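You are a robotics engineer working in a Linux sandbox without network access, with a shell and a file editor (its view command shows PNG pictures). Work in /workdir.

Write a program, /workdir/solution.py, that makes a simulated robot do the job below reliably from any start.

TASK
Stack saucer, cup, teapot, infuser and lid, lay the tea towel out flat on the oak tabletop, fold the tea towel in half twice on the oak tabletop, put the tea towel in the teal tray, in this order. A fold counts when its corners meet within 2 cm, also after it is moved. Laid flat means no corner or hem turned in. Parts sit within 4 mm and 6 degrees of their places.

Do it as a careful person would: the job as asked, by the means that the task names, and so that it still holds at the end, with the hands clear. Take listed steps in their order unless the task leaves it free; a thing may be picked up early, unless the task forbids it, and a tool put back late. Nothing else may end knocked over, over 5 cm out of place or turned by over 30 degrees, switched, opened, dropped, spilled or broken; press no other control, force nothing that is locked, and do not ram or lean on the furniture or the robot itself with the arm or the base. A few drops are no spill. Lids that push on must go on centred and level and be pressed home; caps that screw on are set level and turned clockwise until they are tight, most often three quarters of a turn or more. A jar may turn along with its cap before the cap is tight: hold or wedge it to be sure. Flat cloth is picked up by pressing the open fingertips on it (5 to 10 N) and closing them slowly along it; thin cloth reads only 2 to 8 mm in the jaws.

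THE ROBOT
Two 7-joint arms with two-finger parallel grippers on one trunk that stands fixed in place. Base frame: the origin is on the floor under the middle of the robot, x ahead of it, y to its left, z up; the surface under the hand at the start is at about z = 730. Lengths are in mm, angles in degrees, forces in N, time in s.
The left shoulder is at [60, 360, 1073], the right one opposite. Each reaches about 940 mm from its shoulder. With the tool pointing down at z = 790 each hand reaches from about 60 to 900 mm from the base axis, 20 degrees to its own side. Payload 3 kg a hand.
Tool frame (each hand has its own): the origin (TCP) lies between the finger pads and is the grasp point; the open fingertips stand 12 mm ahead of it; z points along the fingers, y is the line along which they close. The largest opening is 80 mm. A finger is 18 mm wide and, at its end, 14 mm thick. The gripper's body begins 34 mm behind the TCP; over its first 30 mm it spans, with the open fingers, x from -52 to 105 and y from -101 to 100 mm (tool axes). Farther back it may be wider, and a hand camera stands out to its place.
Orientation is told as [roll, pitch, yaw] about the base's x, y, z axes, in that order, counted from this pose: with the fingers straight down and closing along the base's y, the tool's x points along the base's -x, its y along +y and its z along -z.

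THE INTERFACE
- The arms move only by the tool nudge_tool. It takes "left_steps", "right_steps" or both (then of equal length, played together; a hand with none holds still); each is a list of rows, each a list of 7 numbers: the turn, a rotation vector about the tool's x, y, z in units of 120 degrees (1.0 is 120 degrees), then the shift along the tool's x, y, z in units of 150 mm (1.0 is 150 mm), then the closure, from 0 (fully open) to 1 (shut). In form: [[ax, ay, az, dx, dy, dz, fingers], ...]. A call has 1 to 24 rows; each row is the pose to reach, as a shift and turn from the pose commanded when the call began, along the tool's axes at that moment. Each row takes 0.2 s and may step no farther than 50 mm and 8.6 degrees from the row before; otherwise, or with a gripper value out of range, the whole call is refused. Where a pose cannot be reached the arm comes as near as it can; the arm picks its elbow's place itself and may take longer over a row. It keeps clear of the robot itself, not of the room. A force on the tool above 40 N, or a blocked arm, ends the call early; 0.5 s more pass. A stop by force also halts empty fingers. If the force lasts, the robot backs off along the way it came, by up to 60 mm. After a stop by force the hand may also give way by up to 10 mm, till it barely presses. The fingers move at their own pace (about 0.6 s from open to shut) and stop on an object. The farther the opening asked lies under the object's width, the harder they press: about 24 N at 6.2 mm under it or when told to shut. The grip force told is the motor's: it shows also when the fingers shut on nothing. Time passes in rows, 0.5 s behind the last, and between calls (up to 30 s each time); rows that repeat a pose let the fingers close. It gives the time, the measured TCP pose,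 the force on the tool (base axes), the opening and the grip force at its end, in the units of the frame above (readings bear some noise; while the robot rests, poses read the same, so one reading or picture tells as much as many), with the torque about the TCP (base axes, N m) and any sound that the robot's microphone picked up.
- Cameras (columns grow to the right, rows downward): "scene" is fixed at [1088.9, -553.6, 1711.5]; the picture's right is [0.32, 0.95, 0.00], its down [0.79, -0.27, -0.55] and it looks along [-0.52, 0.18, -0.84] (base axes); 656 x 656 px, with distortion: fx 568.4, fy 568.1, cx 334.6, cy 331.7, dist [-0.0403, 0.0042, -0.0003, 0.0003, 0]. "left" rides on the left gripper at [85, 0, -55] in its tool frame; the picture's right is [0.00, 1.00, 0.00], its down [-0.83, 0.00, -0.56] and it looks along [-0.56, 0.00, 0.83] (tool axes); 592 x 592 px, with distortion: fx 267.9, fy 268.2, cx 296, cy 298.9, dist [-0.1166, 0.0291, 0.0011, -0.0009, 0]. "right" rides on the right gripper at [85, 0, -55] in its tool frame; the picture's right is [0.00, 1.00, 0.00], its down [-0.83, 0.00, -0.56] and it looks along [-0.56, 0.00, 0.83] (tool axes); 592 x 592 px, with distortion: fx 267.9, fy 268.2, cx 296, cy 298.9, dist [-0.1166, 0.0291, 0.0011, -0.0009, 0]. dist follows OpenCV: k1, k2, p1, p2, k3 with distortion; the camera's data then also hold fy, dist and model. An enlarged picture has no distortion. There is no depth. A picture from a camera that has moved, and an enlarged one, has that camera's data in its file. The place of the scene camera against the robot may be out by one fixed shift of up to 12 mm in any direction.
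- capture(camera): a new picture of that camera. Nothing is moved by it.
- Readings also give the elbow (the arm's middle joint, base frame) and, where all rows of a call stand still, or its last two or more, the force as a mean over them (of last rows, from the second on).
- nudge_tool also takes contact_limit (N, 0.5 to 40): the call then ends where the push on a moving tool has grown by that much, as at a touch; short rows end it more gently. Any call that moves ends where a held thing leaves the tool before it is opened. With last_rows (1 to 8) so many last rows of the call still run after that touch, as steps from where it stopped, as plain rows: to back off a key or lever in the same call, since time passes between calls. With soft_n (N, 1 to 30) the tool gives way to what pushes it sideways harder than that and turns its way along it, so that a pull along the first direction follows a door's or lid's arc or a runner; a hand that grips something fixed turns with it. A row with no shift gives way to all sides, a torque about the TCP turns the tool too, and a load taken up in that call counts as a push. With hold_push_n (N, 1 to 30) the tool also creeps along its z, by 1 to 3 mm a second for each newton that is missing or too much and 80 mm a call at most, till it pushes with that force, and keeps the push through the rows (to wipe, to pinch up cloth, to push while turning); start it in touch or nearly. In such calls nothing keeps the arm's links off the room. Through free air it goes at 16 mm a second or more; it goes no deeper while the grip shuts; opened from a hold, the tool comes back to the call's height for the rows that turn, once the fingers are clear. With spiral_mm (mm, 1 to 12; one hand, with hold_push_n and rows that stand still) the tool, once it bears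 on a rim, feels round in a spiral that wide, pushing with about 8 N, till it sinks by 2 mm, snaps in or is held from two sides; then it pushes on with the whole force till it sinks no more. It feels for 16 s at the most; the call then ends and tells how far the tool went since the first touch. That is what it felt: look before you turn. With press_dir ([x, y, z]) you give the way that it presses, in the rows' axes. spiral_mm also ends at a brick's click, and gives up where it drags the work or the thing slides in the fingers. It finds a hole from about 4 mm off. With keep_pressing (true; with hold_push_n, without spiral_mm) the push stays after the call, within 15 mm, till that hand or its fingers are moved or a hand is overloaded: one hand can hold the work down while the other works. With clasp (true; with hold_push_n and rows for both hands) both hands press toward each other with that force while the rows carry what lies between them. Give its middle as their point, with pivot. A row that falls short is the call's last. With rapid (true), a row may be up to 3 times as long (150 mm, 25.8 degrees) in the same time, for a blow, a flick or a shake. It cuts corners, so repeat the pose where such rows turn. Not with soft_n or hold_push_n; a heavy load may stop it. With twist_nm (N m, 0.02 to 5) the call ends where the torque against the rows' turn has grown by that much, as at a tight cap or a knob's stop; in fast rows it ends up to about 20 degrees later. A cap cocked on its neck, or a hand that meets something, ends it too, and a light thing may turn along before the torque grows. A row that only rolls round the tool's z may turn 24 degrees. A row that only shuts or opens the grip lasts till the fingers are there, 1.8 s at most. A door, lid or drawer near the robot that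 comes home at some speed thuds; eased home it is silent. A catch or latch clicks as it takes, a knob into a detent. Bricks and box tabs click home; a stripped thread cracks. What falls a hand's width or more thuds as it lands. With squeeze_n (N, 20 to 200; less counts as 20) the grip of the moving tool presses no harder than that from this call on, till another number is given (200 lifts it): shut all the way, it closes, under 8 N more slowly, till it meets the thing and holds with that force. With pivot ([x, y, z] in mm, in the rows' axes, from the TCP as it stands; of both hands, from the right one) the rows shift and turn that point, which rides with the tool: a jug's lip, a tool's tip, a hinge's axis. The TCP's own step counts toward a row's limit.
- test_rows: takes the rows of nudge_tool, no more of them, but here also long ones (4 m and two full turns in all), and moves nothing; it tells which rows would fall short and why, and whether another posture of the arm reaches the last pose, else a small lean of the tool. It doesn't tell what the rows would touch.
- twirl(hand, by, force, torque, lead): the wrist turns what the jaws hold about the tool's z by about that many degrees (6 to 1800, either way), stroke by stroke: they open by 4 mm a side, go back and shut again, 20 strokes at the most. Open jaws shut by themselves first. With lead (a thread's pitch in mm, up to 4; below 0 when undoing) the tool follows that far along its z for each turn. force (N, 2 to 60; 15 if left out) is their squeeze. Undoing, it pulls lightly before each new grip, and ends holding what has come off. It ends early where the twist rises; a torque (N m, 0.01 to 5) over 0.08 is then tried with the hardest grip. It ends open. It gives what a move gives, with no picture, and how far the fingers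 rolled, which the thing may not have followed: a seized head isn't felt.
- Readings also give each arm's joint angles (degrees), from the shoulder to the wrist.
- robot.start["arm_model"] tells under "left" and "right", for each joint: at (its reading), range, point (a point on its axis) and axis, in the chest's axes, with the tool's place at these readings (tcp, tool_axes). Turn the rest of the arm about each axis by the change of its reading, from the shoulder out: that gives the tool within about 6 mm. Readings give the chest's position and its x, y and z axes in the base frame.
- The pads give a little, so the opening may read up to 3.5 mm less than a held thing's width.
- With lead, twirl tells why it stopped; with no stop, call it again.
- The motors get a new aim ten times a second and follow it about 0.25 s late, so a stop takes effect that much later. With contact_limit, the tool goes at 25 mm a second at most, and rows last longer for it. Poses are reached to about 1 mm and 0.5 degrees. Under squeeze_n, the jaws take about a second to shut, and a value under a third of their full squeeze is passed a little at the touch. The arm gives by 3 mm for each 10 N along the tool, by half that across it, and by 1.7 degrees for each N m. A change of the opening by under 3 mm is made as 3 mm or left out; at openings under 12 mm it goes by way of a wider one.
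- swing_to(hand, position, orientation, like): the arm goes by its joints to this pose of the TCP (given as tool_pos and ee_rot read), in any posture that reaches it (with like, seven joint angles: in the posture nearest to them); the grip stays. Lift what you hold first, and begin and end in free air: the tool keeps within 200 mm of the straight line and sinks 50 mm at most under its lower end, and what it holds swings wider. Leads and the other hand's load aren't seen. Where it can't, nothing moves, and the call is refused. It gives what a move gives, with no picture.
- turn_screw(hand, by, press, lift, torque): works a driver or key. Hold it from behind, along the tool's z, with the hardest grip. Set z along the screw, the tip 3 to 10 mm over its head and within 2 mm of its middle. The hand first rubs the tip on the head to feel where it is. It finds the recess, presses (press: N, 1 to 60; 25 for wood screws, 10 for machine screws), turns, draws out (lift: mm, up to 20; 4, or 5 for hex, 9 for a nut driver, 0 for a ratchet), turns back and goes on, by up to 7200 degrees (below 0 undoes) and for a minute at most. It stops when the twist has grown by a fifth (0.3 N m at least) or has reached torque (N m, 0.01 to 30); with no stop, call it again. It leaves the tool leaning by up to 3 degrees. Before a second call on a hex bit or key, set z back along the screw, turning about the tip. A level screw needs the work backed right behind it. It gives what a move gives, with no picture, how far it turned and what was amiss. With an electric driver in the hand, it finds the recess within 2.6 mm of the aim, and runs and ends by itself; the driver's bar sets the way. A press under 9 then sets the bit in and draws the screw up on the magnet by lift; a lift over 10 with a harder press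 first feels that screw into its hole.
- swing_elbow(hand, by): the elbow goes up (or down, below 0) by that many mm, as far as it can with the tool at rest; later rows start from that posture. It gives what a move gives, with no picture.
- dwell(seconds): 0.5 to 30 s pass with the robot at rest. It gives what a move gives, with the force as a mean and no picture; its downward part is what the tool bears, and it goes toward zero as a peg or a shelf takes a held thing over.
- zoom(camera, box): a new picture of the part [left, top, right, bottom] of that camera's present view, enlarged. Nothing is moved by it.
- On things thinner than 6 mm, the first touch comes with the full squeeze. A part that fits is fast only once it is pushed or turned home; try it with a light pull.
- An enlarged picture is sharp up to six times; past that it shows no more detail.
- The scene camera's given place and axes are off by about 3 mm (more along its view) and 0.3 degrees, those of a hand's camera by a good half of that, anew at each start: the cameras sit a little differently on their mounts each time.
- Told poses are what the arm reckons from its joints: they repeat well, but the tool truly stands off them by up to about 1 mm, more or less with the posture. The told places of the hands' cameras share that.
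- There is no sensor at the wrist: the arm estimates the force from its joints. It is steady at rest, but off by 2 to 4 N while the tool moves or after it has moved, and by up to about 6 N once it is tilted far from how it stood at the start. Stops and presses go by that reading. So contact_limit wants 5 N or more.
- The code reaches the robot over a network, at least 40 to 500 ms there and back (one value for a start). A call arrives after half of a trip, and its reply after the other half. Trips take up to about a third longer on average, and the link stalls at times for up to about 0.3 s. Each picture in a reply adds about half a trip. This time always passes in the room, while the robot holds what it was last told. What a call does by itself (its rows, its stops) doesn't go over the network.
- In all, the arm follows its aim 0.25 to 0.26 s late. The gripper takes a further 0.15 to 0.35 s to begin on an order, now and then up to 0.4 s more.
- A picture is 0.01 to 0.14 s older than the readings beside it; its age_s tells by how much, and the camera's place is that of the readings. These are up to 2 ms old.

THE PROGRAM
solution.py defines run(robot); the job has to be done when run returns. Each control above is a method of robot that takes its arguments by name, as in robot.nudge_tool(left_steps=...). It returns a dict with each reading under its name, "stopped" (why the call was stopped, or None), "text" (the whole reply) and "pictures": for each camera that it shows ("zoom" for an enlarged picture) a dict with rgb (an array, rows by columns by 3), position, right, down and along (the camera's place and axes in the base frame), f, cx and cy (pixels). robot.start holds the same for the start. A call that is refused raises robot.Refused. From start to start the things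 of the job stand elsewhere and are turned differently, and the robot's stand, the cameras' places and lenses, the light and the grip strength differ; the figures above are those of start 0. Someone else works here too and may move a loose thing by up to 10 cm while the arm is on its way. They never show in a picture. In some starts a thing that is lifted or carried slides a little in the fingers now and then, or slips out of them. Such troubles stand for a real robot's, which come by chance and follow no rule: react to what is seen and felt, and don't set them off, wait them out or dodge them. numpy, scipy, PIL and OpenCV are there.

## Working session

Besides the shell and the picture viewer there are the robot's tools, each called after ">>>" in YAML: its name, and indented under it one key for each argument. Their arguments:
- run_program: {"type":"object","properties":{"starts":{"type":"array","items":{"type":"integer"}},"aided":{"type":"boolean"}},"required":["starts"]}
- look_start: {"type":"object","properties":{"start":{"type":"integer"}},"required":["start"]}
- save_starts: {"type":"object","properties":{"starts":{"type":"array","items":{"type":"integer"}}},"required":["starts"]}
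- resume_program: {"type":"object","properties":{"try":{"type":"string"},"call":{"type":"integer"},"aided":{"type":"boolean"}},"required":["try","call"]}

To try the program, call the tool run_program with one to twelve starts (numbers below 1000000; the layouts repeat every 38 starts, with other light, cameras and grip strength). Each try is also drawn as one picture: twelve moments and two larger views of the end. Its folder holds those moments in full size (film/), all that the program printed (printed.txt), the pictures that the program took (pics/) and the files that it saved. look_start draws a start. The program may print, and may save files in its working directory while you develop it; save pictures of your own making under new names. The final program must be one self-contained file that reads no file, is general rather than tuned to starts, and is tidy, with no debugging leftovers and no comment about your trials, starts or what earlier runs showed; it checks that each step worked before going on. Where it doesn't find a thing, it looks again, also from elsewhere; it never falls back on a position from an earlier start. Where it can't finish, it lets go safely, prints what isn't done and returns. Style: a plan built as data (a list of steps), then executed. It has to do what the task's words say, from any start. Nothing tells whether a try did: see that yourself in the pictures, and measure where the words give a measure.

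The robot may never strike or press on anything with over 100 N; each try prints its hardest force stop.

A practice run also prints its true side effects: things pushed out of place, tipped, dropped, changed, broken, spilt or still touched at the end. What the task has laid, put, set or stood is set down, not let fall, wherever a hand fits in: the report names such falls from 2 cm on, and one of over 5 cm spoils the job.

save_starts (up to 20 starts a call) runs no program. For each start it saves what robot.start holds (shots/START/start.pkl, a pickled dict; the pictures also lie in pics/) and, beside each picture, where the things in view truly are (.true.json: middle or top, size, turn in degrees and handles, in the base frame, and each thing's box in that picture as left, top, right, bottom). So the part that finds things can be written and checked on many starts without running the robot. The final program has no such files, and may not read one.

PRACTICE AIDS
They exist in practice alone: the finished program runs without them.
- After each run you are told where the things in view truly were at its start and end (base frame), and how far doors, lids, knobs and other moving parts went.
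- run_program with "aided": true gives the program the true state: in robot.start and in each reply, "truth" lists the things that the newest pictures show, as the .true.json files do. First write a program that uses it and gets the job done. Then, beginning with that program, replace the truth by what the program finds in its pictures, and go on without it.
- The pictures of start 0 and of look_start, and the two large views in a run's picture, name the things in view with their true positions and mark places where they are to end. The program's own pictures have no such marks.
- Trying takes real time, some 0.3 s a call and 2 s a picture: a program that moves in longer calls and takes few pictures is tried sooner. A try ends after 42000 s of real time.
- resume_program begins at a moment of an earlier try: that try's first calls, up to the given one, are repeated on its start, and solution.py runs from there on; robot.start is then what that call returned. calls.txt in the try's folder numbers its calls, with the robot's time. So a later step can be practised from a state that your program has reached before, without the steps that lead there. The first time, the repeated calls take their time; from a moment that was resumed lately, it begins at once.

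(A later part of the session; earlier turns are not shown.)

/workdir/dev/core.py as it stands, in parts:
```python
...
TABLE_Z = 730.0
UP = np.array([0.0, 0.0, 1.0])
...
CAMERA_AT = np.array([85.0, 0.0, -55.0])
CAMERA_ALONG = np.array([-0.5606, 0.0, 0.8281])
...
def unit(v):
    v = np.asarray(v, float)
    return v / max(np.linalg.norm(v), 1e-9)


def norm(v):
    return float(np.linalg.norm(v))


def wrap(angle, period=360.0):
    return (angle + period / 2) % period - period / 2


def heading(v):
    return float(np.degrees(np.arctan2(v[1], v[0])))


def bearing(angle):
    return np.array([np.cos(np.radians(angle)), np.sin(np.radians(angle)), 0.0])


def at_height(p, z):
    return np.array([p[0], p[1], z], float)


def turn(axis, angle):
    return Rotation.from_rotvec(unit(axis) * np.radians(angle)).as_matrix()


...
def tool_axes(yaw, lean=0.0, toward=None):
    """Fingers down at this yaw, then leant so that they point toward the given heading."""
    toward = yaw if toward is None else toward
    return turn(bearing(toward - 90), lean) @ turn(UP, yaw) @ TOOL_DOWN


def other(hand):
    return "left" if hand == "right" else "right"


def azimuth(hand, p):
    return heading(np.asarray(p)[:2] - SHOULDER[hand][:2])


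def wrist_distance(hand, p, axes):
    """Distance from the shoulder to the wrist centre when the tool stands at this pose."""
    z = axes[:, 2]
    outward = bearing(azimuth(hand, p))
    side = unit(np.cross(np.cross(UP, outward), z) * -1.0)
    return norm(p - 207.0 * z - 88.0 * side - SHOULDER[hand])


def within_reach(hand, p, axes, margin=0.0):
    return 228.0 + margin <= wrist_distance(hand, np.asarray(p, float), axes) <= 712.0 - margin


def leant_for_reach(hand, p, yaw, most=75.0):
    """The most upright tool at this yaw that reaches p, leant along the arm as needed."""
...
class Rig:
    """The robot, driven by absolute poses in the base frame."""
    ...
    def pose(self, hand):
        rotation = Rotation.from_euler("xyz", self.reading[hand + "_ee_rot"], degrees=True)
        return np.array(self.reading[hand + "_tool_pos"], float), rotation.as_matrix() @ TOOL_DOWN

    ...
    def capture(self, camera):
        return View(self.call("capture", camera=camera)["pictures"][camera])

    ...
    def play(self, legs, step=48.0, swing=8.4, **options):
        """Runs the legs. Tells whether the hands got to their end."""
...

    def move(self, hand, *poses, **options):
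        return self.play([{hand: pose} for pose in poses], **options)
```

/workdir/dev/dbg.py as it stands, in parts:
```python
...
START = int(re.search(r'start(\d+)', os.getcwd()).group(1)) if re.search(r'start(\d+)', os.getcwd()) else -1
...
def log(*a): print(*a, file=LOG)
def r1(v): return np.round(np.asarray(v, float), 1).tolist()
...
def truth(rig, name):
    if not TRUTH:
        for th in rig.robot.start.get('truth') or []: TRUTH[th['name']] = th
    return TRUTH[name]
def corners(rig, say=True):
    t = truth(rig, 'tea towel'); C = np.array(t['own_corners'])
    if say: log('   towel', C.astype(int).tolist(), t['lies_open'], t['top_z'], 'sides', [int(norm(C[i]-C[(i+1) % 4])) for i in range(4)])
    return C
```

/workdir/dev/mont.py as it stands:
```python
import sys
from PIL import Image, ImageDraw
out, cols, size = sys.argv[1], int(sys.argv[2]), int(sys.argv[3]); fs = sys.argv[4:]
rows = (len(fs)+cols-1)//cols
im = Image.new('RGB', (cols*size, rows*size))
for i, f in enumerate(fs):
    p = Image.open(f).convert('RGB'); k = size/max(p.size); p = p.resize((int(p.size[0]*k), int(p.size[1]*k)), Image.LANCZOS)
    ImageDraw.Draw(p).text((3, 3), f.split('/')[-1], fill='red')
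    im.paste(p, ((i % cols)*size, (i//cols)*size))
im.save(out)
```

```bash
cd /workdir
cat > dev/e2.py <<'E'
class Table:
    def __init__(s, centre, ang): s.c = at_height(centre, TABLE_Z); s.ang = ang; s.u = bearing(ang); s.v = bearing(ang+90)
    def at(s, u, v, h=0.0): return s.c+s.u*u+s.v*v+UP*h
    def uv(s, p): return np.array([(p-s.c)@s.u, (p-s.c)@s.v])
def yaw_of(R):
    y = R[:, 1]; return heading(y)-90
def rel_yaw(hand, p, yaw):
    mid = 45 if hand == 'right' else -45
    return wrap(yaw-azimuth(hand, p)-mid)
def via_yaw(rig, hand, p, yaw):
    """legs that turn the right way round"""
    p0, R0 = rig.aim[hand]
    a0 = rel_yaw(hand, p0, yaw_of(R0)); a1 = rel_yaw(hand, p, yaw); mid = 45 if hand == 'right' else -45
    out = []
    for s in (0.34, 0.67, 1.0):
        q = p0+(p-p0)*s; out.append((q, leant_for_reach(hand, q, azimuth(hand, q)+mid+a0+(a1-a0)*s)))
    return out
def pinch(rig, hand, g, yaw, o=30):
    R = tool_axes(yaw)
    if not within_reach(hand, at_height(g, 743), R): log('NOT IN REACH', hand, g, wrist_distance(hand, at_height(g, 743), R))
    rig.move(hand, *[(q, Q, o) for q, Q in via_yaw(rig, hand, at_height(g, 830), yaw)], (at_height(g, 747), R, o))
    rig.play([{hand: (), 'rows': 3}, {hand: (None, None, 0)}, {hand: ()}], hold_push_n=7, squeeze_n=60)
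def top_view(rig, hand, target, h=330):
    az = azimuth(hand, target); R = tool_axes(az, -20)
    p = target-R@CAMERA_ALONG*h-R@CAMERA_AT
    rig.move(hand, *[(q, Q, 80) for q, Q in via_yaw(rig, hand, p, az)[:2]], (p, R, 80)); return rig.capture(hand)
def run(robot):
    rig = Rig(robot); t = truth(rig, 'oak tabletop'); T = Table(t['top'], t['yaw']+90)
    C = corners(rig); m = np.array(truth(rig, 'tea towel')['centre'])
    A = 'left' if T.ang > 20 else 'right'; B = other(A); sg = 1 if A == 'left' else -1
    park = {'left': np.array([380., 330, 1080]), 'right': np.array([380., -450, 1080])}
    rig.move(B, (park[B], tool_axes(0)))
    d = unit(at_height(m-C[3], 0)); g = C[3]+d*14
    yaw = min([heading(d)-90, heading(d)+90], key=lambda y: abs(rel_yaw(A, g, y)))
    side = np.sign(tool_axes(yaw)[:, 1]@d)
    pinch(rig, A, g, yaw)
    head, tail = (T.at(-235, 20), T.at(200, 20)) if A == 'left' else (T.at(-235, -60), T.at(190, -90))
    e = unit(tail-head); flap = (-1)**(START//38)
    yaw2 = heading(e)+(0 if side*flap*sg < 0 else 180)
    top = head+e*440+UP*500
    rig.move(A, (at_height(g+d*30, 830),))
    rig.move(A, *via_yaw(rig, A, head+e*330+UP*500, yaw2), (top, leant_for_reach(A, top, yaw2)))
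    rig.capture(A); C = corners(rig); log('hang (along e, left of e, z)', [r1([(c-top)@e, (c-top)@np.cross(UP, e), c[2]-top[2]]) for c in C], 'side', side, 'flap', flap)
    P = [head+e*s+UP*(16+s) for s in (400, 300, 200, 100, 30)]+[head+UP*20]
    rig.move(A, *[(q, leant_for_reach(A, q, yaw2)) for q in P], step=45)
    rig.capture(A); rig.capture('scene'); C = corners(rig); log('laid', [r1([(c-head)@e, (c-head)@np.cross(UP, e), c[2]-730]) for c in C])
    rig.move(A, (None, None, 30), (head+UP*100,))
    top_view(rig, A, head+e*200, 380); corners(rig)
E
cat dev/core.py dev/dbg.py dev/e2.py > solution.py
```

```text
(no output)
```

>>> run_program:
  starts: [0,38,19,57,9,47]
  aided: true

```text
start 0: the program ran to its end; ended at 29 s after 12 calls; force stops 0; side effects: none; picture: runs/007_start0/film.png
truly, at the start (base frame, mm): blue-rimmed saucer middle [385.0, -170.0, 741.0], turned -90.0 degrees; wide teacup middle [520.0, -170.0, 759.0], turned 90.0 degrees; little teapot middle [608.0, -93.0, 770.0], turned -90.0 degrees; tea infuser middle [455.0, -47.0, 758.0], turned -90.0 degrees; teapot lid middle [368.0, -47.0, 748.0], turned -90.0 degrees; tea towel middle [549.0, -422.0, 750.0], its own corners [[488.0, -400.0, 737.0], [448.0, -464.0, 731.0], [528.0, -448.0, 758.0], [670.0, -305.0, 731.0]], 26% lying open; oak tabletop top [561.0, -400.0, 730.0], turned -90.0 degrees; basket top [493.0, -701.0, 734.0], turned -92.0 degrees; wooden tea tray middle [490.0, -122.0, 737.0], turned -90.0 degrees; pepper mill middle [950.0, 110.0, 960.0], turned 0.0 degrees; coffee mill middle [990.0, -130.0, 982.0], turned 0.0 degrees; coffee mill drawer middle [990.0, -157.0, 944.0], slid to -0.0 (shut 0.0, open 70.0); teal tray middle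 [493.0, -701.0, 747.0], turned -92.0 degrees; coffee mill crank middle [1048.0, -130.0, 1088.0], turned to -0.0 degrees (shut 0.0, open 360.0)
truly, at the end (base frame, mm): blue-rimmed saucer middle [385.0, -170.0, 741.0], turned -90.0 degrees; wide teacup middle [520.0, -170.0, 759.0], turned 90.0 degrees; little teapot middle [608.0, -93.0, 770.0], turned -90.0 degrees; tea infuser middle [455.0, -47.0, 758.0], turned -90.0 degrees; teapot lid middle [368.0, -47.0, 748.0], turned -90.0 degrees; tea towel middle [508.0, -460.0, 740.0], its own corners [[612.0, -492.0, 731.0], [702.0, -432.0, 731.0], [553.0, -467.0, 750.0], [321.0, -467.0, 743.0]], 44% lying open; oak tabletop top [561.0, -400.0, 730.0], turned -90.0 degrees; basket top [493.0, -701.0, 734.0], turned -92.0 degrees; teal tray middle [493.0, -701.0, 747.0], turned -92.0 degrees; wooden tea tray middle [490.0, -122.0, 737.0], turned -90.0 degrees
truly, parts that move: coffee mill drawer slides from 0 (shut) to 70 (open) mm: -0 at the start, -0 to -0 on the way, -0 at the end; coffee mill crank turns from 0 (shut) to 360 (open) degrees: -0 at the start, -0 to -0 on the way, -0 at the end

start 38: the program ran to its end; ended at 32 s after 13 calls; force stops 0; side effects: none; picture: runs/007_start38/film.png
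truly, at the start (base frame, mm): blue-rimmed saucer middle [385.0, -170.0, 741.0], turned -90.0 degrees; wide teacup middle [520.0, -170.0, 759.0], turned 90.0 degrees; little teapot middle [608.0, -93.0, 770.0], turned -90.0 degrees; tea infuser middle [455.0, -47.0, 758.0], turned -90.0 degrees; teapot lid middle [368.0, -47.0, 748.0], turned -90.0 degrees; tea towel middle [549.0, -422.0, 750.0], its own corners [[488.0, -400.0, 737.0], [448.0, -464.0, 731.0], [528.0, -448.0, 758.0], [670.0, -305.0, 731.0]], 26% lying open; oak tabletop top [561.0, -400.0, 730.0], turned -90.0 degrees; basket top [493.0, -701.0, 734.0], turned -92.0 degrees; wooden tea tray middle [490.0, -122.0, 737.0], turned -90.0 degrees; teal tray middle [493.0, -701.0, 747.0], turned -92.0 degrees
truly, at the end (base frame, mm): blue-rimmed saucer middle [385.0, -170.0, 741.0], turned -90.0 degrees; wide teacup middle [520.0, -170.0, 759.0], turned 90.0 degrees; little teapot middle [608.0, -93.0, 770.0], turned -90.0 degrees; tea infuser middle [455.0, -47.0, 758.0], turned -90.0 degrees; teapot lid middle [368.0, -47.0, 748.0], turned -90.0 degrees; tea towel middle [518.0, -456.0, 739.0], its own corners [[636.0, -557.0, 731.0], [703.0, -466.0, 731.0], [450.0, -483.0, 731.0], [323.0, -467.0, 756.0]], 45% lying open; oak tabletop top [561.0, -400.0, 730.0], turned -90.0 degrees; basket top [493.0, -701.0, 734.0], turned -92.0 degrees; teal tray middle [493.0, -701.0, 747.0], turned -92.0 degrees; wooden tea tray middle [490.0, -122.0, 737.0], turned -90.0 degrees
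truly, parts that move: coffee mill drawer slides from 0 (shut) to 70 (open) mm: -0 at the start, -0 to -0 on the way, -0 at the end

start 19: the program ran to its end; ended at 30 s after 14 calls; force stops 0; side effects: none; picture: runs/007_start19/film.png
truly, at the start (base frame, mm): blue-rimmed saucer middle [437.0, 164.0, 741.0], turned -87.0 degrees; wide teacup middle [572.0, 172.0, 759.0], turned 93.0 degrees; little teapot middle [655.0, 253.0, 770.0], turned -87.0 degrees; tea infuser middle [500.0, 291.0, 758.0], turned -87.0 degrees; teapot lid middle [413.0, 285.0, 748.0], turned -87.0 degrees; tea towel middle [628.0, -46.0, 749.0], its own corners [[557.0, -26.0, 731.0], [538.0, -110.0, 731.0], [588.0, -102.0, 775.0], [679.0, 67.0, 731.0]], 23% lying open; oak tabletop top [611.0, -50.0, 730.0], turned -90.0 degrees; basket top [524.0, -347.0, 734.0], turned -95.0 degrees; teal tray middle [524.0, -347.0, 747.0], turned -95.0 degrees; wooden tea tray middle [539.0, 218.0, 737.0], turned -87.0 degrees; lock cover middle [830.0, -228.0, 623.0], turned -90.0 degrees; lock case middle [790.0, -50.0, 615.0], turned -90.0 degrees; cover board middle [790.0, -288.0, 607.0], turned -90.0 degrees
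truly, at the end (base frame, mm): blue-rimmed saucer middle [437.0, 164.0, 741.0], turned -87.0 degrees; wide teacup middle [572.0, 172.0, 759.0], turned 93.0 degrees; little teapot middle [655.0, 253.0, 770.0], turned -87.0 degrees; tea infuser middle [500.0, 291.0, 758.0], turned -87.0 degrees; teapot lid middle [413.0, 285.0, 748.0], turned -87.0 degrees; tea towel middle [534.0, -112.0, 744.0], its own corners [[654.0, -214.0, 741.0], [727.0, -78.0, 731.0], [461.0, -91.0, 731.0], [377.0, -129.0, 743.0]], 36% lying open; oak tabletop top [611.0, -50.0, 730.0], turned -90.0 degrees; basket top [524.0, -347.0, 734.0], turned -95.0 degrees; teal tray middle [524.0, -347.0, 747.0], turned -95.0 degrees; wooden tea tray middle [539.0, 218.0, 737.0], turned -87.0 degrees
truly, parts that move: coffee mill drawer slides from 0 (shut) to 70 (open) mm: -0 at the start, -0 to -0 on the way, -0 at the end

start 57: the program ran to its end; ended at 33 s after 13 calls; force stops 0; side effects: none; picture: runs/007_start57/film.png
truly, at the start (base frame, mm): blue-rimmed saucer middle [437.0, 164.0, 741.0], turned -87.0 degrees; wide teacup middle [572.0, 172.0, 759.0], turned 93.0 degrees; little teapot middle [655.0, 253.0, 770.0], turned -87.0 degrees; tea infuser middle [500.0, 291.0, 758.0], turned -87.0 degrees; teapot lid middle [413.0, 285.0, 748.0], turned -87.0 degrees; tea towel middle [628.0, -46.0, 749.0], its own corners [[557.0, -26.0, 731.0], [538.0, -110.0, 731.0], [588.0, -102.0, 775.0], [679.0, 67.0, 731.0]], 23% lying open; oak tabletop top [611.0, -50.0, 730.0], turned -90.0 degrees; basket top [524.0, -347.0, 734.0], turned -95.0 degrees; wooden tea tray middle [539.0, 218.0, 737.0], turned -87.0 degrees; teal tray middle [524.0, -347.0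, 747.0], turned -95.0 degrees
truly, at the end (base frame, mm): blue-rimmed saucer middle [437.0, 164.0, 741.0], turned -87.0 degrees; wide teacup middle [572.0, 172.0, 759.0], turned 93.0 degrees; little teapot middle [655.0, 253.0, 770.0], turned -87.0 degrees; tea infuser middle [500.0, 291.0, 758.0], turned -87.0 degrees; teapot lid middle [413.0, 285.0, 748.0], turned -87.0 degrees; tea towel middle [564.0, -145.0, 742.0], its own corners [[729.0, -107.0, 731.0], [691.0, -181.0, 731.0], [601.0, -115.0, 734.0], [395.0, -107.0, 731.0]], 38% lying open; oak tabletop top [611.0, -50.0, 730.0], turned -90.0 degrees; basket top [524.0, -347.0, 734.0], turned -95.0 degrees; teal tray middle [524.0, -347.0, 747.0], turned -95.0 degrees; wooden tea tray middle [539.0, 218.0, 737.0], turned -87.0 degrees
truly, parts that move: coffee mill drawer slides from 0 (shut) to 70 (open) mm: -0 at the start, -0 to -0 on the way, -0 at the end

start 9: the program ran to its end; ended at 27 s after 12 calls; force stops 0; side effects: none; picture: runs/007_start9/film.png
truly, at the start (base frame, mm): blue-rimmed saucer middle [392.0, 81.0, 741.0], turned -45.0 degrees; wide teacup middle [488.0, 177.0, 759.0], turned 135.0 degrees; little teapot middle [496.0, 293.0, 770.0], turned -45.0 degrees; tea infuser middle [355.0, 218.0, 758.0], turned -45.0 degrees; teapot lid middle [293.0, 156.0, 748.0], turned -45.0 degrees; tea towel middle [660.0, 25.0, 748.0], its own corners [[592.0, -4.0, 736.0], [619.0, -82.0, 735.0], [700.0, -25.0, 761.0], [654.0, 120.0, 731.0]], 24% lying open; oak tabletop top [680.0, 43.0, 730.0], turned -45.0 degrees; basket top [825.0, -234.0, 734.0], turned -44.0 degrees; wooden tea tray middle [433.0, 190.0, 737.0], turned -45.0 degrees; teal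 tray middle [825.0, -234.0, 747.0], turned -44.0 degrees; coffee mill middle [792.0, 537.0, 982.0], turned 45.0 degrees; coffee mill drawer middle [811.0, 518.0, 944.0], slid to -0.0 (shut 0.0, open 70.0)
truly, at the end (base frame, mm): blue-rimmed saucer middle [392.0, 81.0, 741.0], turned -45.0 degrees; wide teacup middle [488.0, 177.0, 759.0], turned 135.0 degrees; little teapot middle [496.0, 293.0, 770.0], turned -45.0 degrees; tea infuser middle [355.0, 218.0, 758.0], turned -45.0 degrees; teapot lid middle [293.0, 156.0, 748.0], turned -45.0 degrees; tea towel middle [589.0, -10.0, 739.0], its own corners [[724.0, 91.0, 738.0], [726.0, 90.0, 731.0], [666.0, -56.0, 731.0], [518.0, -85.0, 731.0]], 34% lying open; oak tabletop top [680.0, 43.0, 730.0], turned -45.0 degrees; basket top [825.0, -234.0, 734.0], turned -44.0 degrees; wooden tea tray middle [433.0, 190.0, 737.0], turned -45.0 degrees; teal tray middle [825.0, -234.0, 747.0], turned -44.0 degrees
truly, parts that move: coffee mill drawer slides from 0 (shut) to 70 (open) mm: -0 at the start, -0 to -0 on the way, -0 at the end; coffee mill crank turns from 0 (shut) to 360 (open) degrees: -0 at the start, -0 to -0 on the way, -0 at the end

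start 47: the program ran to its end; ended at 28 s after 12 calls; force stops 0; side effects: none; picture: runs/007_start47/film.png
truly, at the start (base frame, mm): blue-rimmed saucer middle [392.0, 81.0, 741.0], turned -45.0 degrees; wide teacup middle [488.0, 177.0, 759.0], turned 135.0 degrees; little teapot middle [496.0, 293.0, 770.0], turned -45.0 degrees; tea infuser middle [355.0, 218.0, 758.0], turned -45.0 degrees; teapot lid middle [293.0, 156.0, 748.0], turned -45.0 degrees; tea towel middle [660.0, 25.0, 748.0], its own corners [[592.0, -4.0, 736.0], [619.0, -82.0, 735.0], [700.0, -25.0, 761.0], [654.0, 120.0, 731.0]], 24% lying open; oak tabletop top [680.0, 43.0, 730.0], turned -45.0 degrees; basket top [825.0, -234.0, 734.0], turned -44.0 degrees; coffee mill drawer middle [811.0, 518.0, 944.0], slid to -0.0 (shut 0.0, open 70.0); coffee mill middle [792.0, 537.0, 982.0], turned 45.0 degrees; teal tray middle [825.0, -234.0, 747.0], turned -44.0 degrees; wooden tea tray middle [433.0, 190.0, 737.0], turned -45.0 degrees; sponge middle [955.0, 559.0, 916.0], turned -145.0 degrees
truly, at the end (base frame, mm): blue-rimmed saucer middle [392.0, 81.0, 741.0], turned -45.0 degrees; wide teacup middle [488.0, 177.0, 759.0], turned 135.0 degrees; little teapot middle [496.0, 293.0, 770.0], turned -45.0 degrees; tea infuser middle [355.0, 218.0, 758.0], turned -45.0 degrees; teapot lid middle [293.0, 156.0, 748.0], turned -45.0 degrees; tea towel middle [564.0, -29.0, 741.0], its own corners [[630.0, 9.0, 731.0], [706.0, 116.0, 732.0], [541.0, -30.0, 733.0], [530.0, -110.0, 759.0]], 37% lying open; oak tabletop top [680.0, 43.0, 730.0], turned -45.0 degrees; basket top [825.0, -234.0, 734.0], turned -44.0 degrees; wooden tea tray middle [433.0, 190.0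, 737.0], turned -45.0 degrees; teal tray middle [825.0, -234.0, 747.0], turned -44.0 degrees
truly, parts that move: coffee mill drawer slides from 0 (shut) to 70 (open) mm: -0 at the start, -0 to -0 on the way, -0 at the end
```

```bash
cd /workdir; cat runs/007_start0/log.txt; grep -hE "hang|laid|STOP|NOT" runs/007_start{38,19,57,9,47}/log.txt; for s in 38 19 57 9 47; do grep -E "\[5\]" runs/007_start$s/log.txt | head -2; done; python3 dev/mont.py view/a.png 3 592 $(for s in 0 38 19 57 9 47; do ls runs/007_start$s/shots/*.png | tail -1; done)
```

```text
   towel [[488, -400, 737], [448, -464, 731], [528, -448, 758], [670, -305, 731]] 0.26 796.0 sides [75, 85, 203, 205]
#1 nudge_tool L[10] [381.0, 329.6, 1080.4] [0.0, -0.1, 0.0] F[-0.2, 0.0, 0.0] w80.0/0 t=3.4 real=9 
#2 nudge_tool R[20] [659.8, -314.5, 747.3] [-0.2, -0.2, 134.2] F[1.1, 0.8, -0.4] w30.0/0 t=8.2 real=13 
#3 nudge_tool R[5] [660.6, -314.8, 744.0] [0.0, 0.1, 133.9] F[-0.12, -0.78, 6.27] w2.3/24 t=11.1 real=28 
#4 nudge_tool R[2] [637.0, -335.6, 825.3] [0.2, -0.1, 133.9] F[-0.5, 0.5, -3.0] w2.3/24 t=12.3 real=11 
#5 nudge_tool R[21] [764.0, -491.7, 1225.9] [-0.8, -7.1, -4.0] F[0.3, 0.2, -1.4] w2.3/24 t=17.9 real=39 
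#6 capture right real=4 
   towel [[748, -532, 865], [776, -464, 774], [763, -459, 998], [761, -498, 1206]] 0.13 1225.0 sides [117, 224, 211, 342]
hang (along e, left of e, z) [[-14.0, -42.1, -365.0], [9.2, 27.7, -456.0], [-4.2, 31.8, -232.0], [-3.4, -7.3, -24.0]] side 1.0 flap 1
#7 nudge_tool R[19] [325.7, -460.7, 746.5] [1.3, 4.9, -3.6] F[-0.4, -0.8, -0.2] w2.3/24 t=23.7 real=28 
#8 capture right real=4 
#9 capture scene real=4 
   towel [[613, -492, 731], [702, -432, 731], [554, -466, 750], [319, -469, 731]] 0.44 769.0 sides [107, 153, 235, 294]
laid [[288.5, -11.7, 1.0], [373.1, 54.4, 1.0], [227.9, 10.1, 20.0], [-6.3, -9.5, 1.0]]
#10 nudge_tool R[3] [325.4, -460.8, 826.3] [1.2, 4.8, -4.1] F[-0.4, -0.7, -1.0] w30.2/0 t=26.2 real=10 
#11 nudge_tool R[7] [495.2, -467.6, 1014.1] [-0.2, 20.1, -13.6] F[0.6, -0.9, -2.1] w79.6/0 t=28.6 real=4 
#12 capture right real=2 
   towel [[612, -492, 731], [702, -432, 731], [553, -467, 750], [321, -467, 743]] 0.44 769.0 sides [108, 154, 232, 292]
hang (along e, left of e, z) [[62.6, -103.9, -352.0], [74.7, 79.4, -450.0], [14.5, -48.1, -240.0], [5.7, 5.4, -24.0]] side 1.0 flap -1
laid [[316.1, -74.9, 1.0], [376.5, 20.6, 1.0], [125.3, -14.2, 1.0], [-0.5, 7.0, 2.0]]
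hang (along e, left of e, z) [[-59.9, -31.3, -362.0], [75.1, 17.3, -423.0], [-38.3, 4.3, -236.0], [12.8, -9.1, -29.0]] side 1.0 flap 1
laid [[286.5, -82.0, 8.0], [347.9, 56.6, 1.0], [84.5, 24.0, 1.0], [2.1, -14.9, 2.0]]
hang (along e, left of e, z) [[55.4, 54.0, -359.0], [1.3, -59.1, -418.0], [71.6, 24.1, -216.0], [12.8, 4.9, -32.0]] side 1.0 flap -1
laid [[351.9, 27.8, 1.0], [319.2, -48.6, 1.0], [224.8, 10.9, 4.0], [16.2, -2.9, 1.0]]
hang (along e, left of e, z) [[78.5, -34.8, -305.0], [-8.4, -17.2, -355.0], [94.1, 18.9, -148.0], [-5.6, -3.0, -70.0]] side -1.0 flap 1
laid [[300.1, -17.2, 9.0], [300.8, -19.3, 1.0], [153.7, -81.5, 1.0], [31.4, -1.6, 1.0]]
hang (along e, left of e, z) [[-85.5, 23.1, -311.0], [66.5, -35.6, -355.0], [-10.5, -2.3, -167.0], [19.2, -9.4, -36.0]] side -1.0 flap -1
laid [[175.6, -8.7, 1.0], [305.7, 12.5, 2.0], [85.8, 26.0, 3.0], [31.4, -10.1, 4.0]]
#3 nudge_tool R[5] [660.2, -314.2, 743.9] [-0.1, 0.1, 134.0] F[-1.64, -1.11, 6.63] w2.6/8 t=13.2 real=59 
#4 nudge_tool R[5] [674.0, 55.1, 744.2] [0.1, 0.3, 155.6] F[0.35, 0.31, 6.54] w4.0/6 t=13.7 real=56 
#4 nudge_tool R[5] [674.8, 55.1, 743.4] [0.0, 0.3, 155.5] F[-1.56, 0.09, 6.48] w3.1/11 t=15.0 real=50 
#3 nudge_tool L[5] [655.1, 105.1, 746.7] [-0.3, -0.3, 3.7] F[-0.53, 0.46, 6.63] w4.1/9 t=11.8 real=57 
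#3 nudge_tool L[5] [655.4, 104.9, 746.5] [-0.3, -0.5, 3.5] F[0.67, -1.1, 6.67] w4.3/9 t=11.0 real=58 
```

View /workdir/view/a.png

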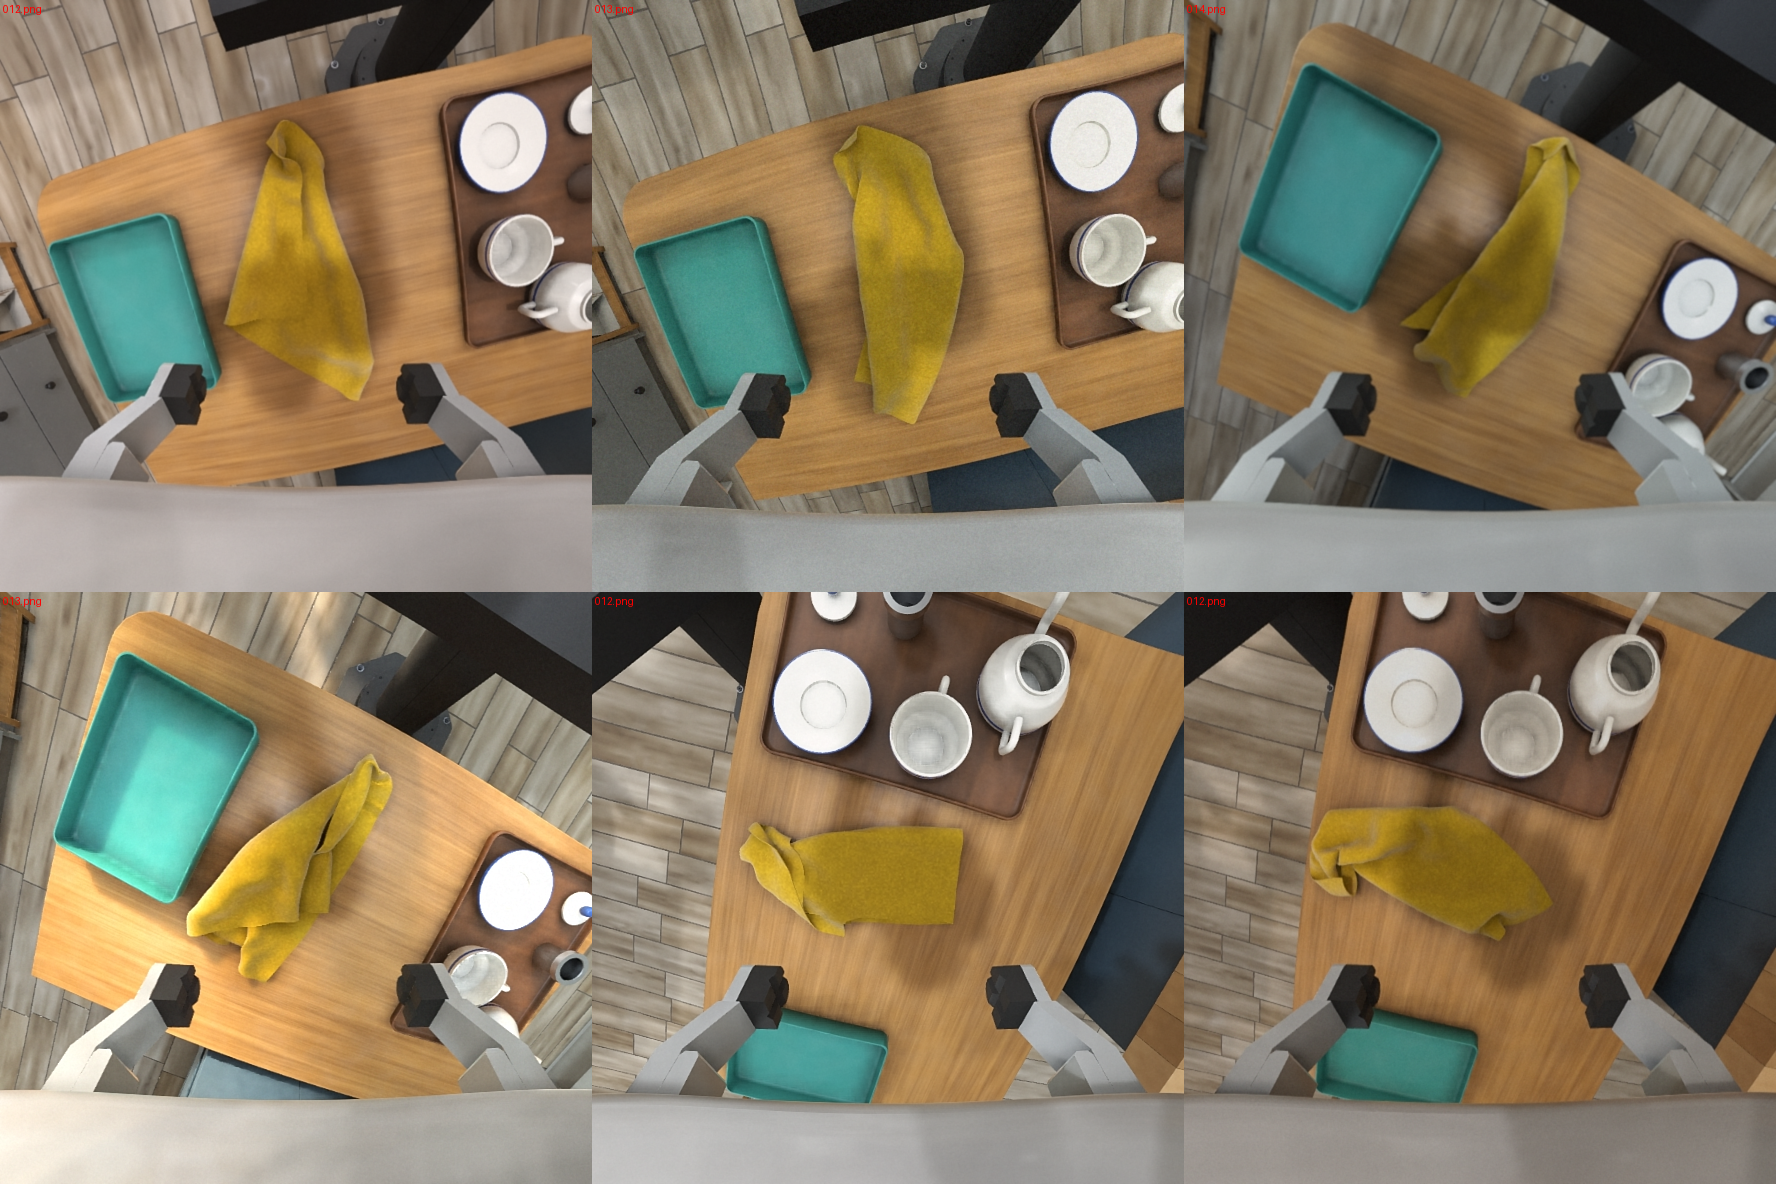

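```bash
cd /workdir
python3 - <<'E'
s=open('/workdir/dev/core.py').read()
s=s.replace('''def other(hand):''','''def yaw_of(axes):
    """The yaw that tool_axes was given for these axes."""
    z = axes[:, 2]
    lean = np.degrees(np.arccos(np.clip(-z[2], -1, 1)))
    return heading((turn(bearing(heading(z) - 90), -lean) @ axes)[:, 1]) - 90.0


def other(hand):''')
s=s.replace('''def wrist_distance(''','''def wrist_roll(hand, p, yaw):
    """How far the last joint stands from the middle of its range at this yaw (it ends at 164)."""
    return wrap(yaw - azimuth(hand, p) - (45.0 if hand == "right" else -45.0))


def wrist_distance(''')
s=s.replace('''    def move(self, hand, *poses''','''    def route(self, hand, p, axes=None, yaw=None, gap=None, parts=3, start=None):
        """Poses on the straight way to p that turn the wrist the way round that its joint allows."""
        origin, base = start or self.aim[hand]
        yaw = yaw_of(axes) if yaw is None else yaw
        first, last = wrist_roll(hand, origin, yaw_of(base)), wrist_roll(hand, p, yaw)
        final = leant_for_reach(hand, p, yaw) if axes is None else axes
        poses = []
        for share in np.arange(1, parts) / parts:
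            q = origin + (p - origin) * share
            z = unit(base[:, 2] * (1 - share) + final[:, 2] * share)
            spin = first + (last - first) * share - wrist_roll(hand, q, 0.0)
            between = tool_axes(spin, np.degrees(np.arccos(np.clip(-z[2], -1, 1))), heading(z))
            poses.append((q, between if within_reach(hand, q, between) else leant_for_reach(hand, q, spin), gap))
        return poses + [(p, final, gap)]

    def together(self, left, right, **options):
        """Plays two equally long lists of poses side by side."""
        return self.play([{"left": a, "right": b} for a, b in zip(left, right)], **options)

    def move(self, hand, *poses''')
open('/workdir/dev/core.py','w').write(s)
E
cat > dev/ex.py <<'E'
class Table:
    def __init__(s, centre, ang): s.c = at_height(centre, TABLE_Z); s.ang = ang; s.u = bearing(ang); s.v = bearing(ang+90)
    def at(s, u, v, h=0.0): return s.c+s.u*u+s.v*v+UP*h
    def uv(s, p): return np.array([(p-s.c)@s.u, (p-s.c)@s.v, p[2]-TABLE_Z])
def tc(rig, T, label=''):
    C = corners(rig, False); t = truth(rig, 'tea towel')
    log('   >', label, [T.uv(c).astype(int).tolist() for c in C], t['lies_open'], t['top_z'], 'sides', [int(norm(C[i]-C[(i+1) % 4])) for i in range(4)]); return C
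def L(hand, p, yaw, gap=None): return (p, leant_for_reach(hand, p, yaw), gap)
def press(rig, hands):
    rig.play([dict({h: () for h in hands}, rows=3), {h: (None, None, 0) for h in hands}, {h: () for h in hands}], hold_push_n=7)
    weak = [h for h in hands if rig.reading[h+'_finger_force'] < 18]
    if weak:
        press.n = 199 if getattr(press, 'n', 0) != 199 else 198
        rig.play([{h: (rig.aim[h][0]+UP*3, None, 0) for h in weak}, {h: () for h in weak}], squeeze_n=press.n)
def pinch(rig, hand, g, yaw, o=30):
    R = tool_axes(yaw)
    if not within_reach(hand, at_height(g, 743), R): log('NOT IN REACH', hand, g, wrist_distance(hand, at_height(g, 743), R))
    rig.move(hand, *rig.route(hand, at_height(g, 830), R, gap=o), (at_height(g, 747), R, o))
    press(rig, [hand])
def pinch_corner(rig, hand, c, d, s=14, o=30, prefer=None):
    g = c+d*s
    yaw = min([heading(d)-90, heading(d)+90], key=lambda y: abs(wrist_roll(hand, g, y)))
    pinch(rig, hand, g, yaw, o); return yaw
def view_from(rig, hand, target, h=330, lean=-10, yaw=None):
    az = azimuth(hand, target); R = tool_axes(az if yaw is None else yaw, lean)
    p = target-R@CAMERA_ALONG*h-R@CAMERA_AT
    rig.move(hand, *rig.route(hand, p, R, gap=80)); return rig.capture(hand)
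E
cat > dev/e3.py <<'E'
def lay_tail(rig, T, hand, tip, e, yaw, n):
    """hang, then lay the last n mm so that the tip ends at tip"""
    start = tip-e*70
    rig.move(hand, L(hand, rig.aim[hand][0]+UP*80, yaw_of(rig.aim[hand][1])))
    rig.move(hand, L(hand, at_height(rig.aim[hand][0]*0.7+start*0.3, 1050), yaw_of(rig.aim[hand][1])), )
    rig.move(hand, *rig.route(hand, start+UP*490, yaw=yaw), step=40)
    rig.capture('scene'); C = tc(rig, T, 'hang'); k = int(np.argmin(C[:, 2])); length = rig.aim[hand][0][2]-C[k, 2]
    log('length', length, 'lowest', k)
    rig.move(hand, L(hand, start+UP*(length+15), yaw), L(hand, start+e*(n+20)+UP*(length-n+20), yaw), L(hand, start+e*(n+70)+UP*(length-n), yaw), step=35)
    return k
def run(robot):
    rig = Rig(robot); t = truth(rig, 'oak tabletop'); T = Table(t['top'], t['yaw']+90)
    C = tc(rig, T); m = np.array(truth(rig, 'tea towel')['centre'])
    rig.move('left', (np.array([380., 380, 1080]), tool_axes(0)))
    k0 = 1 if T.ang > 20 or START % 2 else 3
    d = unit(at_height(m-C[k0], 0))
    yaw = pinch_corner(rig, 'right', C[k0], d)
    e = bearing(T.ang-40)
    kA = lay_tail(rig, T, 'right', T.at(-215, 35), e, azimuth('right', T.at(-215, 35)), 190)
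    view_from(rig, 'left', T.at(-200, 20), 260, 0)
    C = tc(rig, T, 'tail'); d = unit(at_height(rig.aim['right'][0]-C[kA], 0))
    yawL = pinch_corner(rig, 'left', C[kA], d)
    p = rig.aim['right'][0]; y = yaw_of(rig.aim['right'][1])
    rig.move('right', L('right', at_height(p+e*30, 800), y), (None, None, 50), L('right', at_height(p+e*30, 950), y), *rig.route('right', np.array([380., -500, 1080]), tool_axes(0), gap=80)[2:])
    e2 = bearing(T.ang+40)
    kC = lay_tail(rig, T, 'left', T.at(-200, -10), e2, yawL, 170)
    view_from(rig, 'right', T.at(-185, 5), 260, 0)
    C = tc(rig, T, 'tail2'); d = unit(at_height(rig.aim['left'][0]-C[kC], 0))
    yawR = pinch_corner(rig, 'right', C[kC], d)
    yL = yawL+wrap(T.ang-90-(heading(e)))
    yR = yawR+wrap(T.ang+90-heading(d))
    rig.together([L('left', T.at(-130, 130, 300), yL), L('left', T.at(-170, 130, 300), yL)], [L('right', T.at(-190, -110, 130), yawR), L('right', T.at(-170, -220, 300), yR)])
    rig.play([{'right': L('right', T.at(-170, -330, 300), yR), 'step': 8}], contact_limit=6)
    span = norm(rig.pose('left')[0]-rig.pose('right')[0]); log('span', span)
    rig.capture('scene'); rig.capture('left'); tc(rig, T, 'stretched')
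    vr = 130-span+15
    P = [(-190, 250), (-60, 130), (-10, 110)]
    rig.together([L('left', T.at(u, 130, h), yL) for u, h in P], [L('right', T.at(u, vr, h), yR) for u, h in P], step=35)
    rig.capture('scene'); tc(rig, T, 'crown')
    rig.move('right', L('right', T.at(40, -170, 50), yR), (None, None, 50), L('right', T.at(40, -200, 180), yR))
    view_from(rig, 'right', T.at(-140, 0), 280, 0)
    tc(rig, T, 'released'); log('A', kA, 'C', kC, 'yawL', yL)
E
cat dev/core.py dev/dbg.py dev/ex.py dev/e3.py > solution.py
```

```text
(no output)
```

>>> run_program:
  starts: [4,19,12,26]
  aided: true

```text
start 4: the program ran to its end; ended at 69 s after 33 calls; force stops 2, the hardest at 48 N; side effects: none; picture: runs/008_start4/film.png
truly, at the start (base frame, mm): blue-rimmed saucer middle [435.0, -170.0, 741.0], turned -90.0 degrees; wide teacup middle [570.0, -170.0, 759.0], turned 90.0 degrees; little teapot middle [658.0, -93.0, 770.0], turned -90.0 degrees; tea infuser middle [505.0, -47.0, 758.0], turned -90.0 degrees; teapot lid middle [418.0, -47.0, 748.0], turned -90.0 degrees; tea towel middle [592.0, -403.0, 752.0], its own corners [[519.0, -380.0, 735.0], [491.0, -449.0, 731.0], [581.0, -465.0, 762.0], [677.0, -289.0, 731.0]], 21% lying open; oak tabletop top [611.0, -400.0, 730.0], turned -90.0 degrees; basket top [490.0, -695.0, 734.0], turned -95.0 degrees; teal tray middle [490.0, -695.0, 747.0], turned -95.0 degrees; wooden tea tray middle [540.0, -122.0, 737.0], turned -90.0 degrees
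truly, at the end (base frame, mm): blue-rimmed saucer middle [435.0, -170.0, 741.0], turned -90.0 degrees; wide teacup middle [570.0, -170.0, 759.0], turned 90.0 degrees; little teapot middle [658.0, -93.0, 770.0], turned -90.0 degrees; tea infuser middle [505.0, -47.0, 758.0], turned -90.0 degrees; tea towel middle [480.0, -447.0, 741.0], its own corners [[546.0, -409.0, 732.0], [321.0, -326.0, 700.0], [593.0, -481.0, 731.0], [612.0, -508.0, 733.0]], 39% lying open; oak tabletop top [611.0, -400.0, 730.0], turned -90.0 degrees; basket top [490.0, -695.0, 734.0], turned -95.0 degrees; teal tray middle [490.0, -695.0, 747.0], turned -95.0 degrees; wooden tea tray middle [540.0, -122.0, 737.0], turned -90.0 degrees; cover board middle [790.0, -638.0, 607.0], turned -90.0 degrees; lock cover middle [830.0, -578.0, 623.0], turned -90.0 degrees
truly, parts that move: coffee mill drawer slides from 0 (shut) to 70 (open) mm: -0 at the start, -0 to -0 on the way, -0 at the end

start 19: the program ran to its end; ended at 79 s after 34 calls; force stops 0; side effects: ts towel is still touched; picture: runs/008_start19/film.png
truly, at the start (base frame, mm): blue-rimmed saucer middle [437.0, 164.0, 741.0], turned -87.0 degrees; wide teacup middle [572.0, 172.0, 759.0], turned 93.0 degrees; little teapot middle [655.0, 253.0, 770.0], turned -87.0 degrees; tea infuser middle [500.0, 291.0, 758.0], turned -87.0 degrees; teapot lid middle [413.0, 285.0, 748.0], turned -87.0 degrees; tea towel middle [628.0, -46.0, 749.0], its own corners [[557.0, -26.0, 731.0], [538.0, -110.0, 731.0], [588.0, -102.0, 775.0], [679.0, 67.0, 731.0]], 23% lying open; oak tabletop top [611.0, -50.0, 730.0], turned -90.0 degrees; basket top [524.0, -347.0, 734.0], turned -95.0 degrees; teal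 tray middle [524.0, -347.0, 747.0], turned -95.0 degrees; wooden tea tray middle [539.0, 218.0, 737.0], turned -87.0 degrees; lock cover middle [830.0, -228.0, 623.0], turned -90.0 degrees; lock case middle [790.0, -50.0, 615.0], turned -90.0 degrees; cover board middle [790.0, -288.0, 607.0], turned -90.0 degrees
truly, at the end (base frame, mm): blue-rimmed saucer middle [437.0, 164.0, 741.0], turned -87.0 degrees; wide teacup middle [572.0, 172.0, 759.0], turned 93.0 degrees; little teapot middle [655.0, 253.0, 770.0], turned -87.0 degrees; tea infuser middle [500.0, 291.0, 758.0], turned -87.0 degrees; teapot lid middle [413.0, 285.0, 748.0], turned -87.0 degrees; tea towel middle [598.0, -94.0, 749.0], its own corners [[533.0, -197.0, 731.0], [628.0, -234.0, 759.0], [442.0, -45.0, 731.0], [604.0, 79.0, 807.0]], 47% lying open; oak tabletop top [611.0, -50.0, 730.0], turned -90.0 degrees; basket top [524.0, -347.0, 734.0], turned -95.0 degrees; wooden tea tray middle [539.0, 218.0, 737.0], turned -87.0 degrees; teal tray middle [524.0, -347.0, 747.0], turned -95.0 degrees; lock case middle [790.0, -50.0, 615.0], turned -90.0 degrees; lock cover middle [830.0, -228.0, 623.0], turned -90.0 degrees

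start 12: the program ran to its end; ended at 73 s after 33 calls; force stops 1, the hardest at 72 N; side effects: ts towel is still touched; picture: runs/008_start12/film.png
truly, at the start (base frame, mm): blue-rimmed saucer middle [392.0, 152.0, 741.0], turned -45.0 degrees; wide teacup middle [488.0, 248.0, 759.0], turned 135.0 degrees; little teapot middle [496.0, 364.0, 770.0], turned -45.0 degrees; tea infuser middle [355.0, 288.0, 758.0], turned -45.0 degrees; teapot lid middle [293.0, 227.0, 748.0], turned -45.0 degrees; tea towel middle [610.0, 62.0, 748.0], its own corners [[541.0, 33.0, 731.0], [546.0, -38.0, 731.0], [641.0, -14.0, 759.0], [624.0, 179.0, 752.0]], 24% lying open; oak tabletop top [680.0, 114.0, 730.0], turned -45.0 degrees; basket top [817.0, -166.0, 734.0], turned -47.0 degrees; wooden tea tray middle [433.0, 260.0, 737.0], turned -45.0 degrees; teal tray middle [817.0, -166.0, 747.0], turned -47.0 degrees; coffee mill middle [792.0, 608.0, 982.0], turned 45.0 degrees; coffee mill drawer middle [811.0, 589.0, 944.0], slid to -0.0 (shut 0.0, open 70.0)
truly, at the end (base frame, mm): blue-rimmed saucer middle [392.0, 152.0, 741.0], turned -45.0 degrees; wide teacup middle [488.0, 248.0, 759.0], turned 135.0 degrees; little teapot middle [496.0, 364.0, 770.0], turned -45.0 degrees; tea infuser middle [355.0, 288.0, 758.0], turned -45.0 degrees; teapot lid middle [293.0, 227.0, 748.0], turned -45.0 degrees; tea towel middle [721.0, 54.0, 741.0], its own corners [[693.0, -130.0, 735.0], [871.0, -23.0, 742.0], [594.0, 17.0, 733.0], [579.0, 199.0, 826.0]], 49% lying open; oak tabletop top [680.0, 114.0, 730.0], turned -45.0 degrees; basket top [817.0, -166.0, 734.0], turned -47.0 degrees; wooden tea tray middle [433.0, 260.0, 737.0],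 turned -45.0 degrees; teal tray middle [817.0, -166.0, 747.0], turned -47.0 degrees; lock cover middle [960.0, 143.0, 623.0], turned -45.0 degrees
truly, parts that move: coffee mill drawer slides from 0 (shut) to 70 (open) mm: -0 at the start, -0 to -0 on the way, -0 at the end

start 26: the program ran to its end; ended at 77 s after 32 calls; force stops 0; side effects: ts towel is still touched; picture: runs/008_start26/film.png
truly, at the start (base frame, mm): blue-rimmed saucer middle [332.0, 182.0, 741.0], turned -91.0 degrees; wide teacup middle [467.0, 179.0, 759.0], turned 89.0 degrees; little teapot middle [556.0, 253.0, 770.0], turned -91.0 degrees; tea infuser middle [405.0, 304.0, 758.0], turned -91.0 degrees; teapot lid middle [318.0, 306.0, 748.0], turned -91.0 degrees; tea towel middle [415.0, -70.0, 750.0], its own corners [[339.0, -57.0, 732.0], [306.0, -119.0, 733.0], [409.0, -115.0, 754.0], [488.0, 39.0, 731.0]], 23% lying open; oak tabletop top [511.0, -50.0, 730.0], turned -90.0 degrees; basket top [436.0, -351.0, 734.0], turned -90.0 degrees; teal tray middle [436.0, -351.0, 747.0], turned -90.0 degrees; wooden tea tray middle [438.0, 228.0, 737.0], turned -91.0 degrees; cover board middle [690.0, -288.0, 607.0], turned -90.0 degrees; coffee mill middle [940.0, 220.0, 982.0], turned 0.0 degrees; coffee mill drawer middle [940.0, 193.0, 944.0], slid to -0.0 (shut 0.0, open 70.0); pepper mill middle [900.0, 460.0, 960.0], turned 0.0 degrees
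truly, at the end (base frame, mm): blue-rimmed saucer middle [332.0, 182.0, 741.0], turned -91.0 degrees; wide teacup middle [467.0, 179.0, 759.0], turned 89.0 degrees; little teapot middle [556.0, 253.0, 770.0], turned -91.0 degrees; tea infuser middle [405.0, 304.0, 758.0], turned -91.0 degrees; teapot lid middle [318.0, 306.0, 748.0], turned -91.0 degrees; tea towel middle [394.0, 43.0, 760.0], its own corners [[543.0, 88.0, 738.0], [342.0, 87.0, 783.0], [252.0, -62.0, 731.0], [348.0, -26.0, 731.0]], 25% lying open; oak tabletop top [511.0, -50.0, 730.0], turned -90.0 degrees; basket top [436.0, -351.0, 734.0], turned -90.0 degrees; wooden tea tray middle [438.0, 228.0, 737.0], turned -91.0 degrees; teal tray middle [436.0, -351.0, 747.0], turned -90.0 degrees
truly, parts that move: coffee mill drawer slides from 0 (shut) to 70 (open) mm: -0 at the start, -0 to -0 on the way, -0 at the end
```

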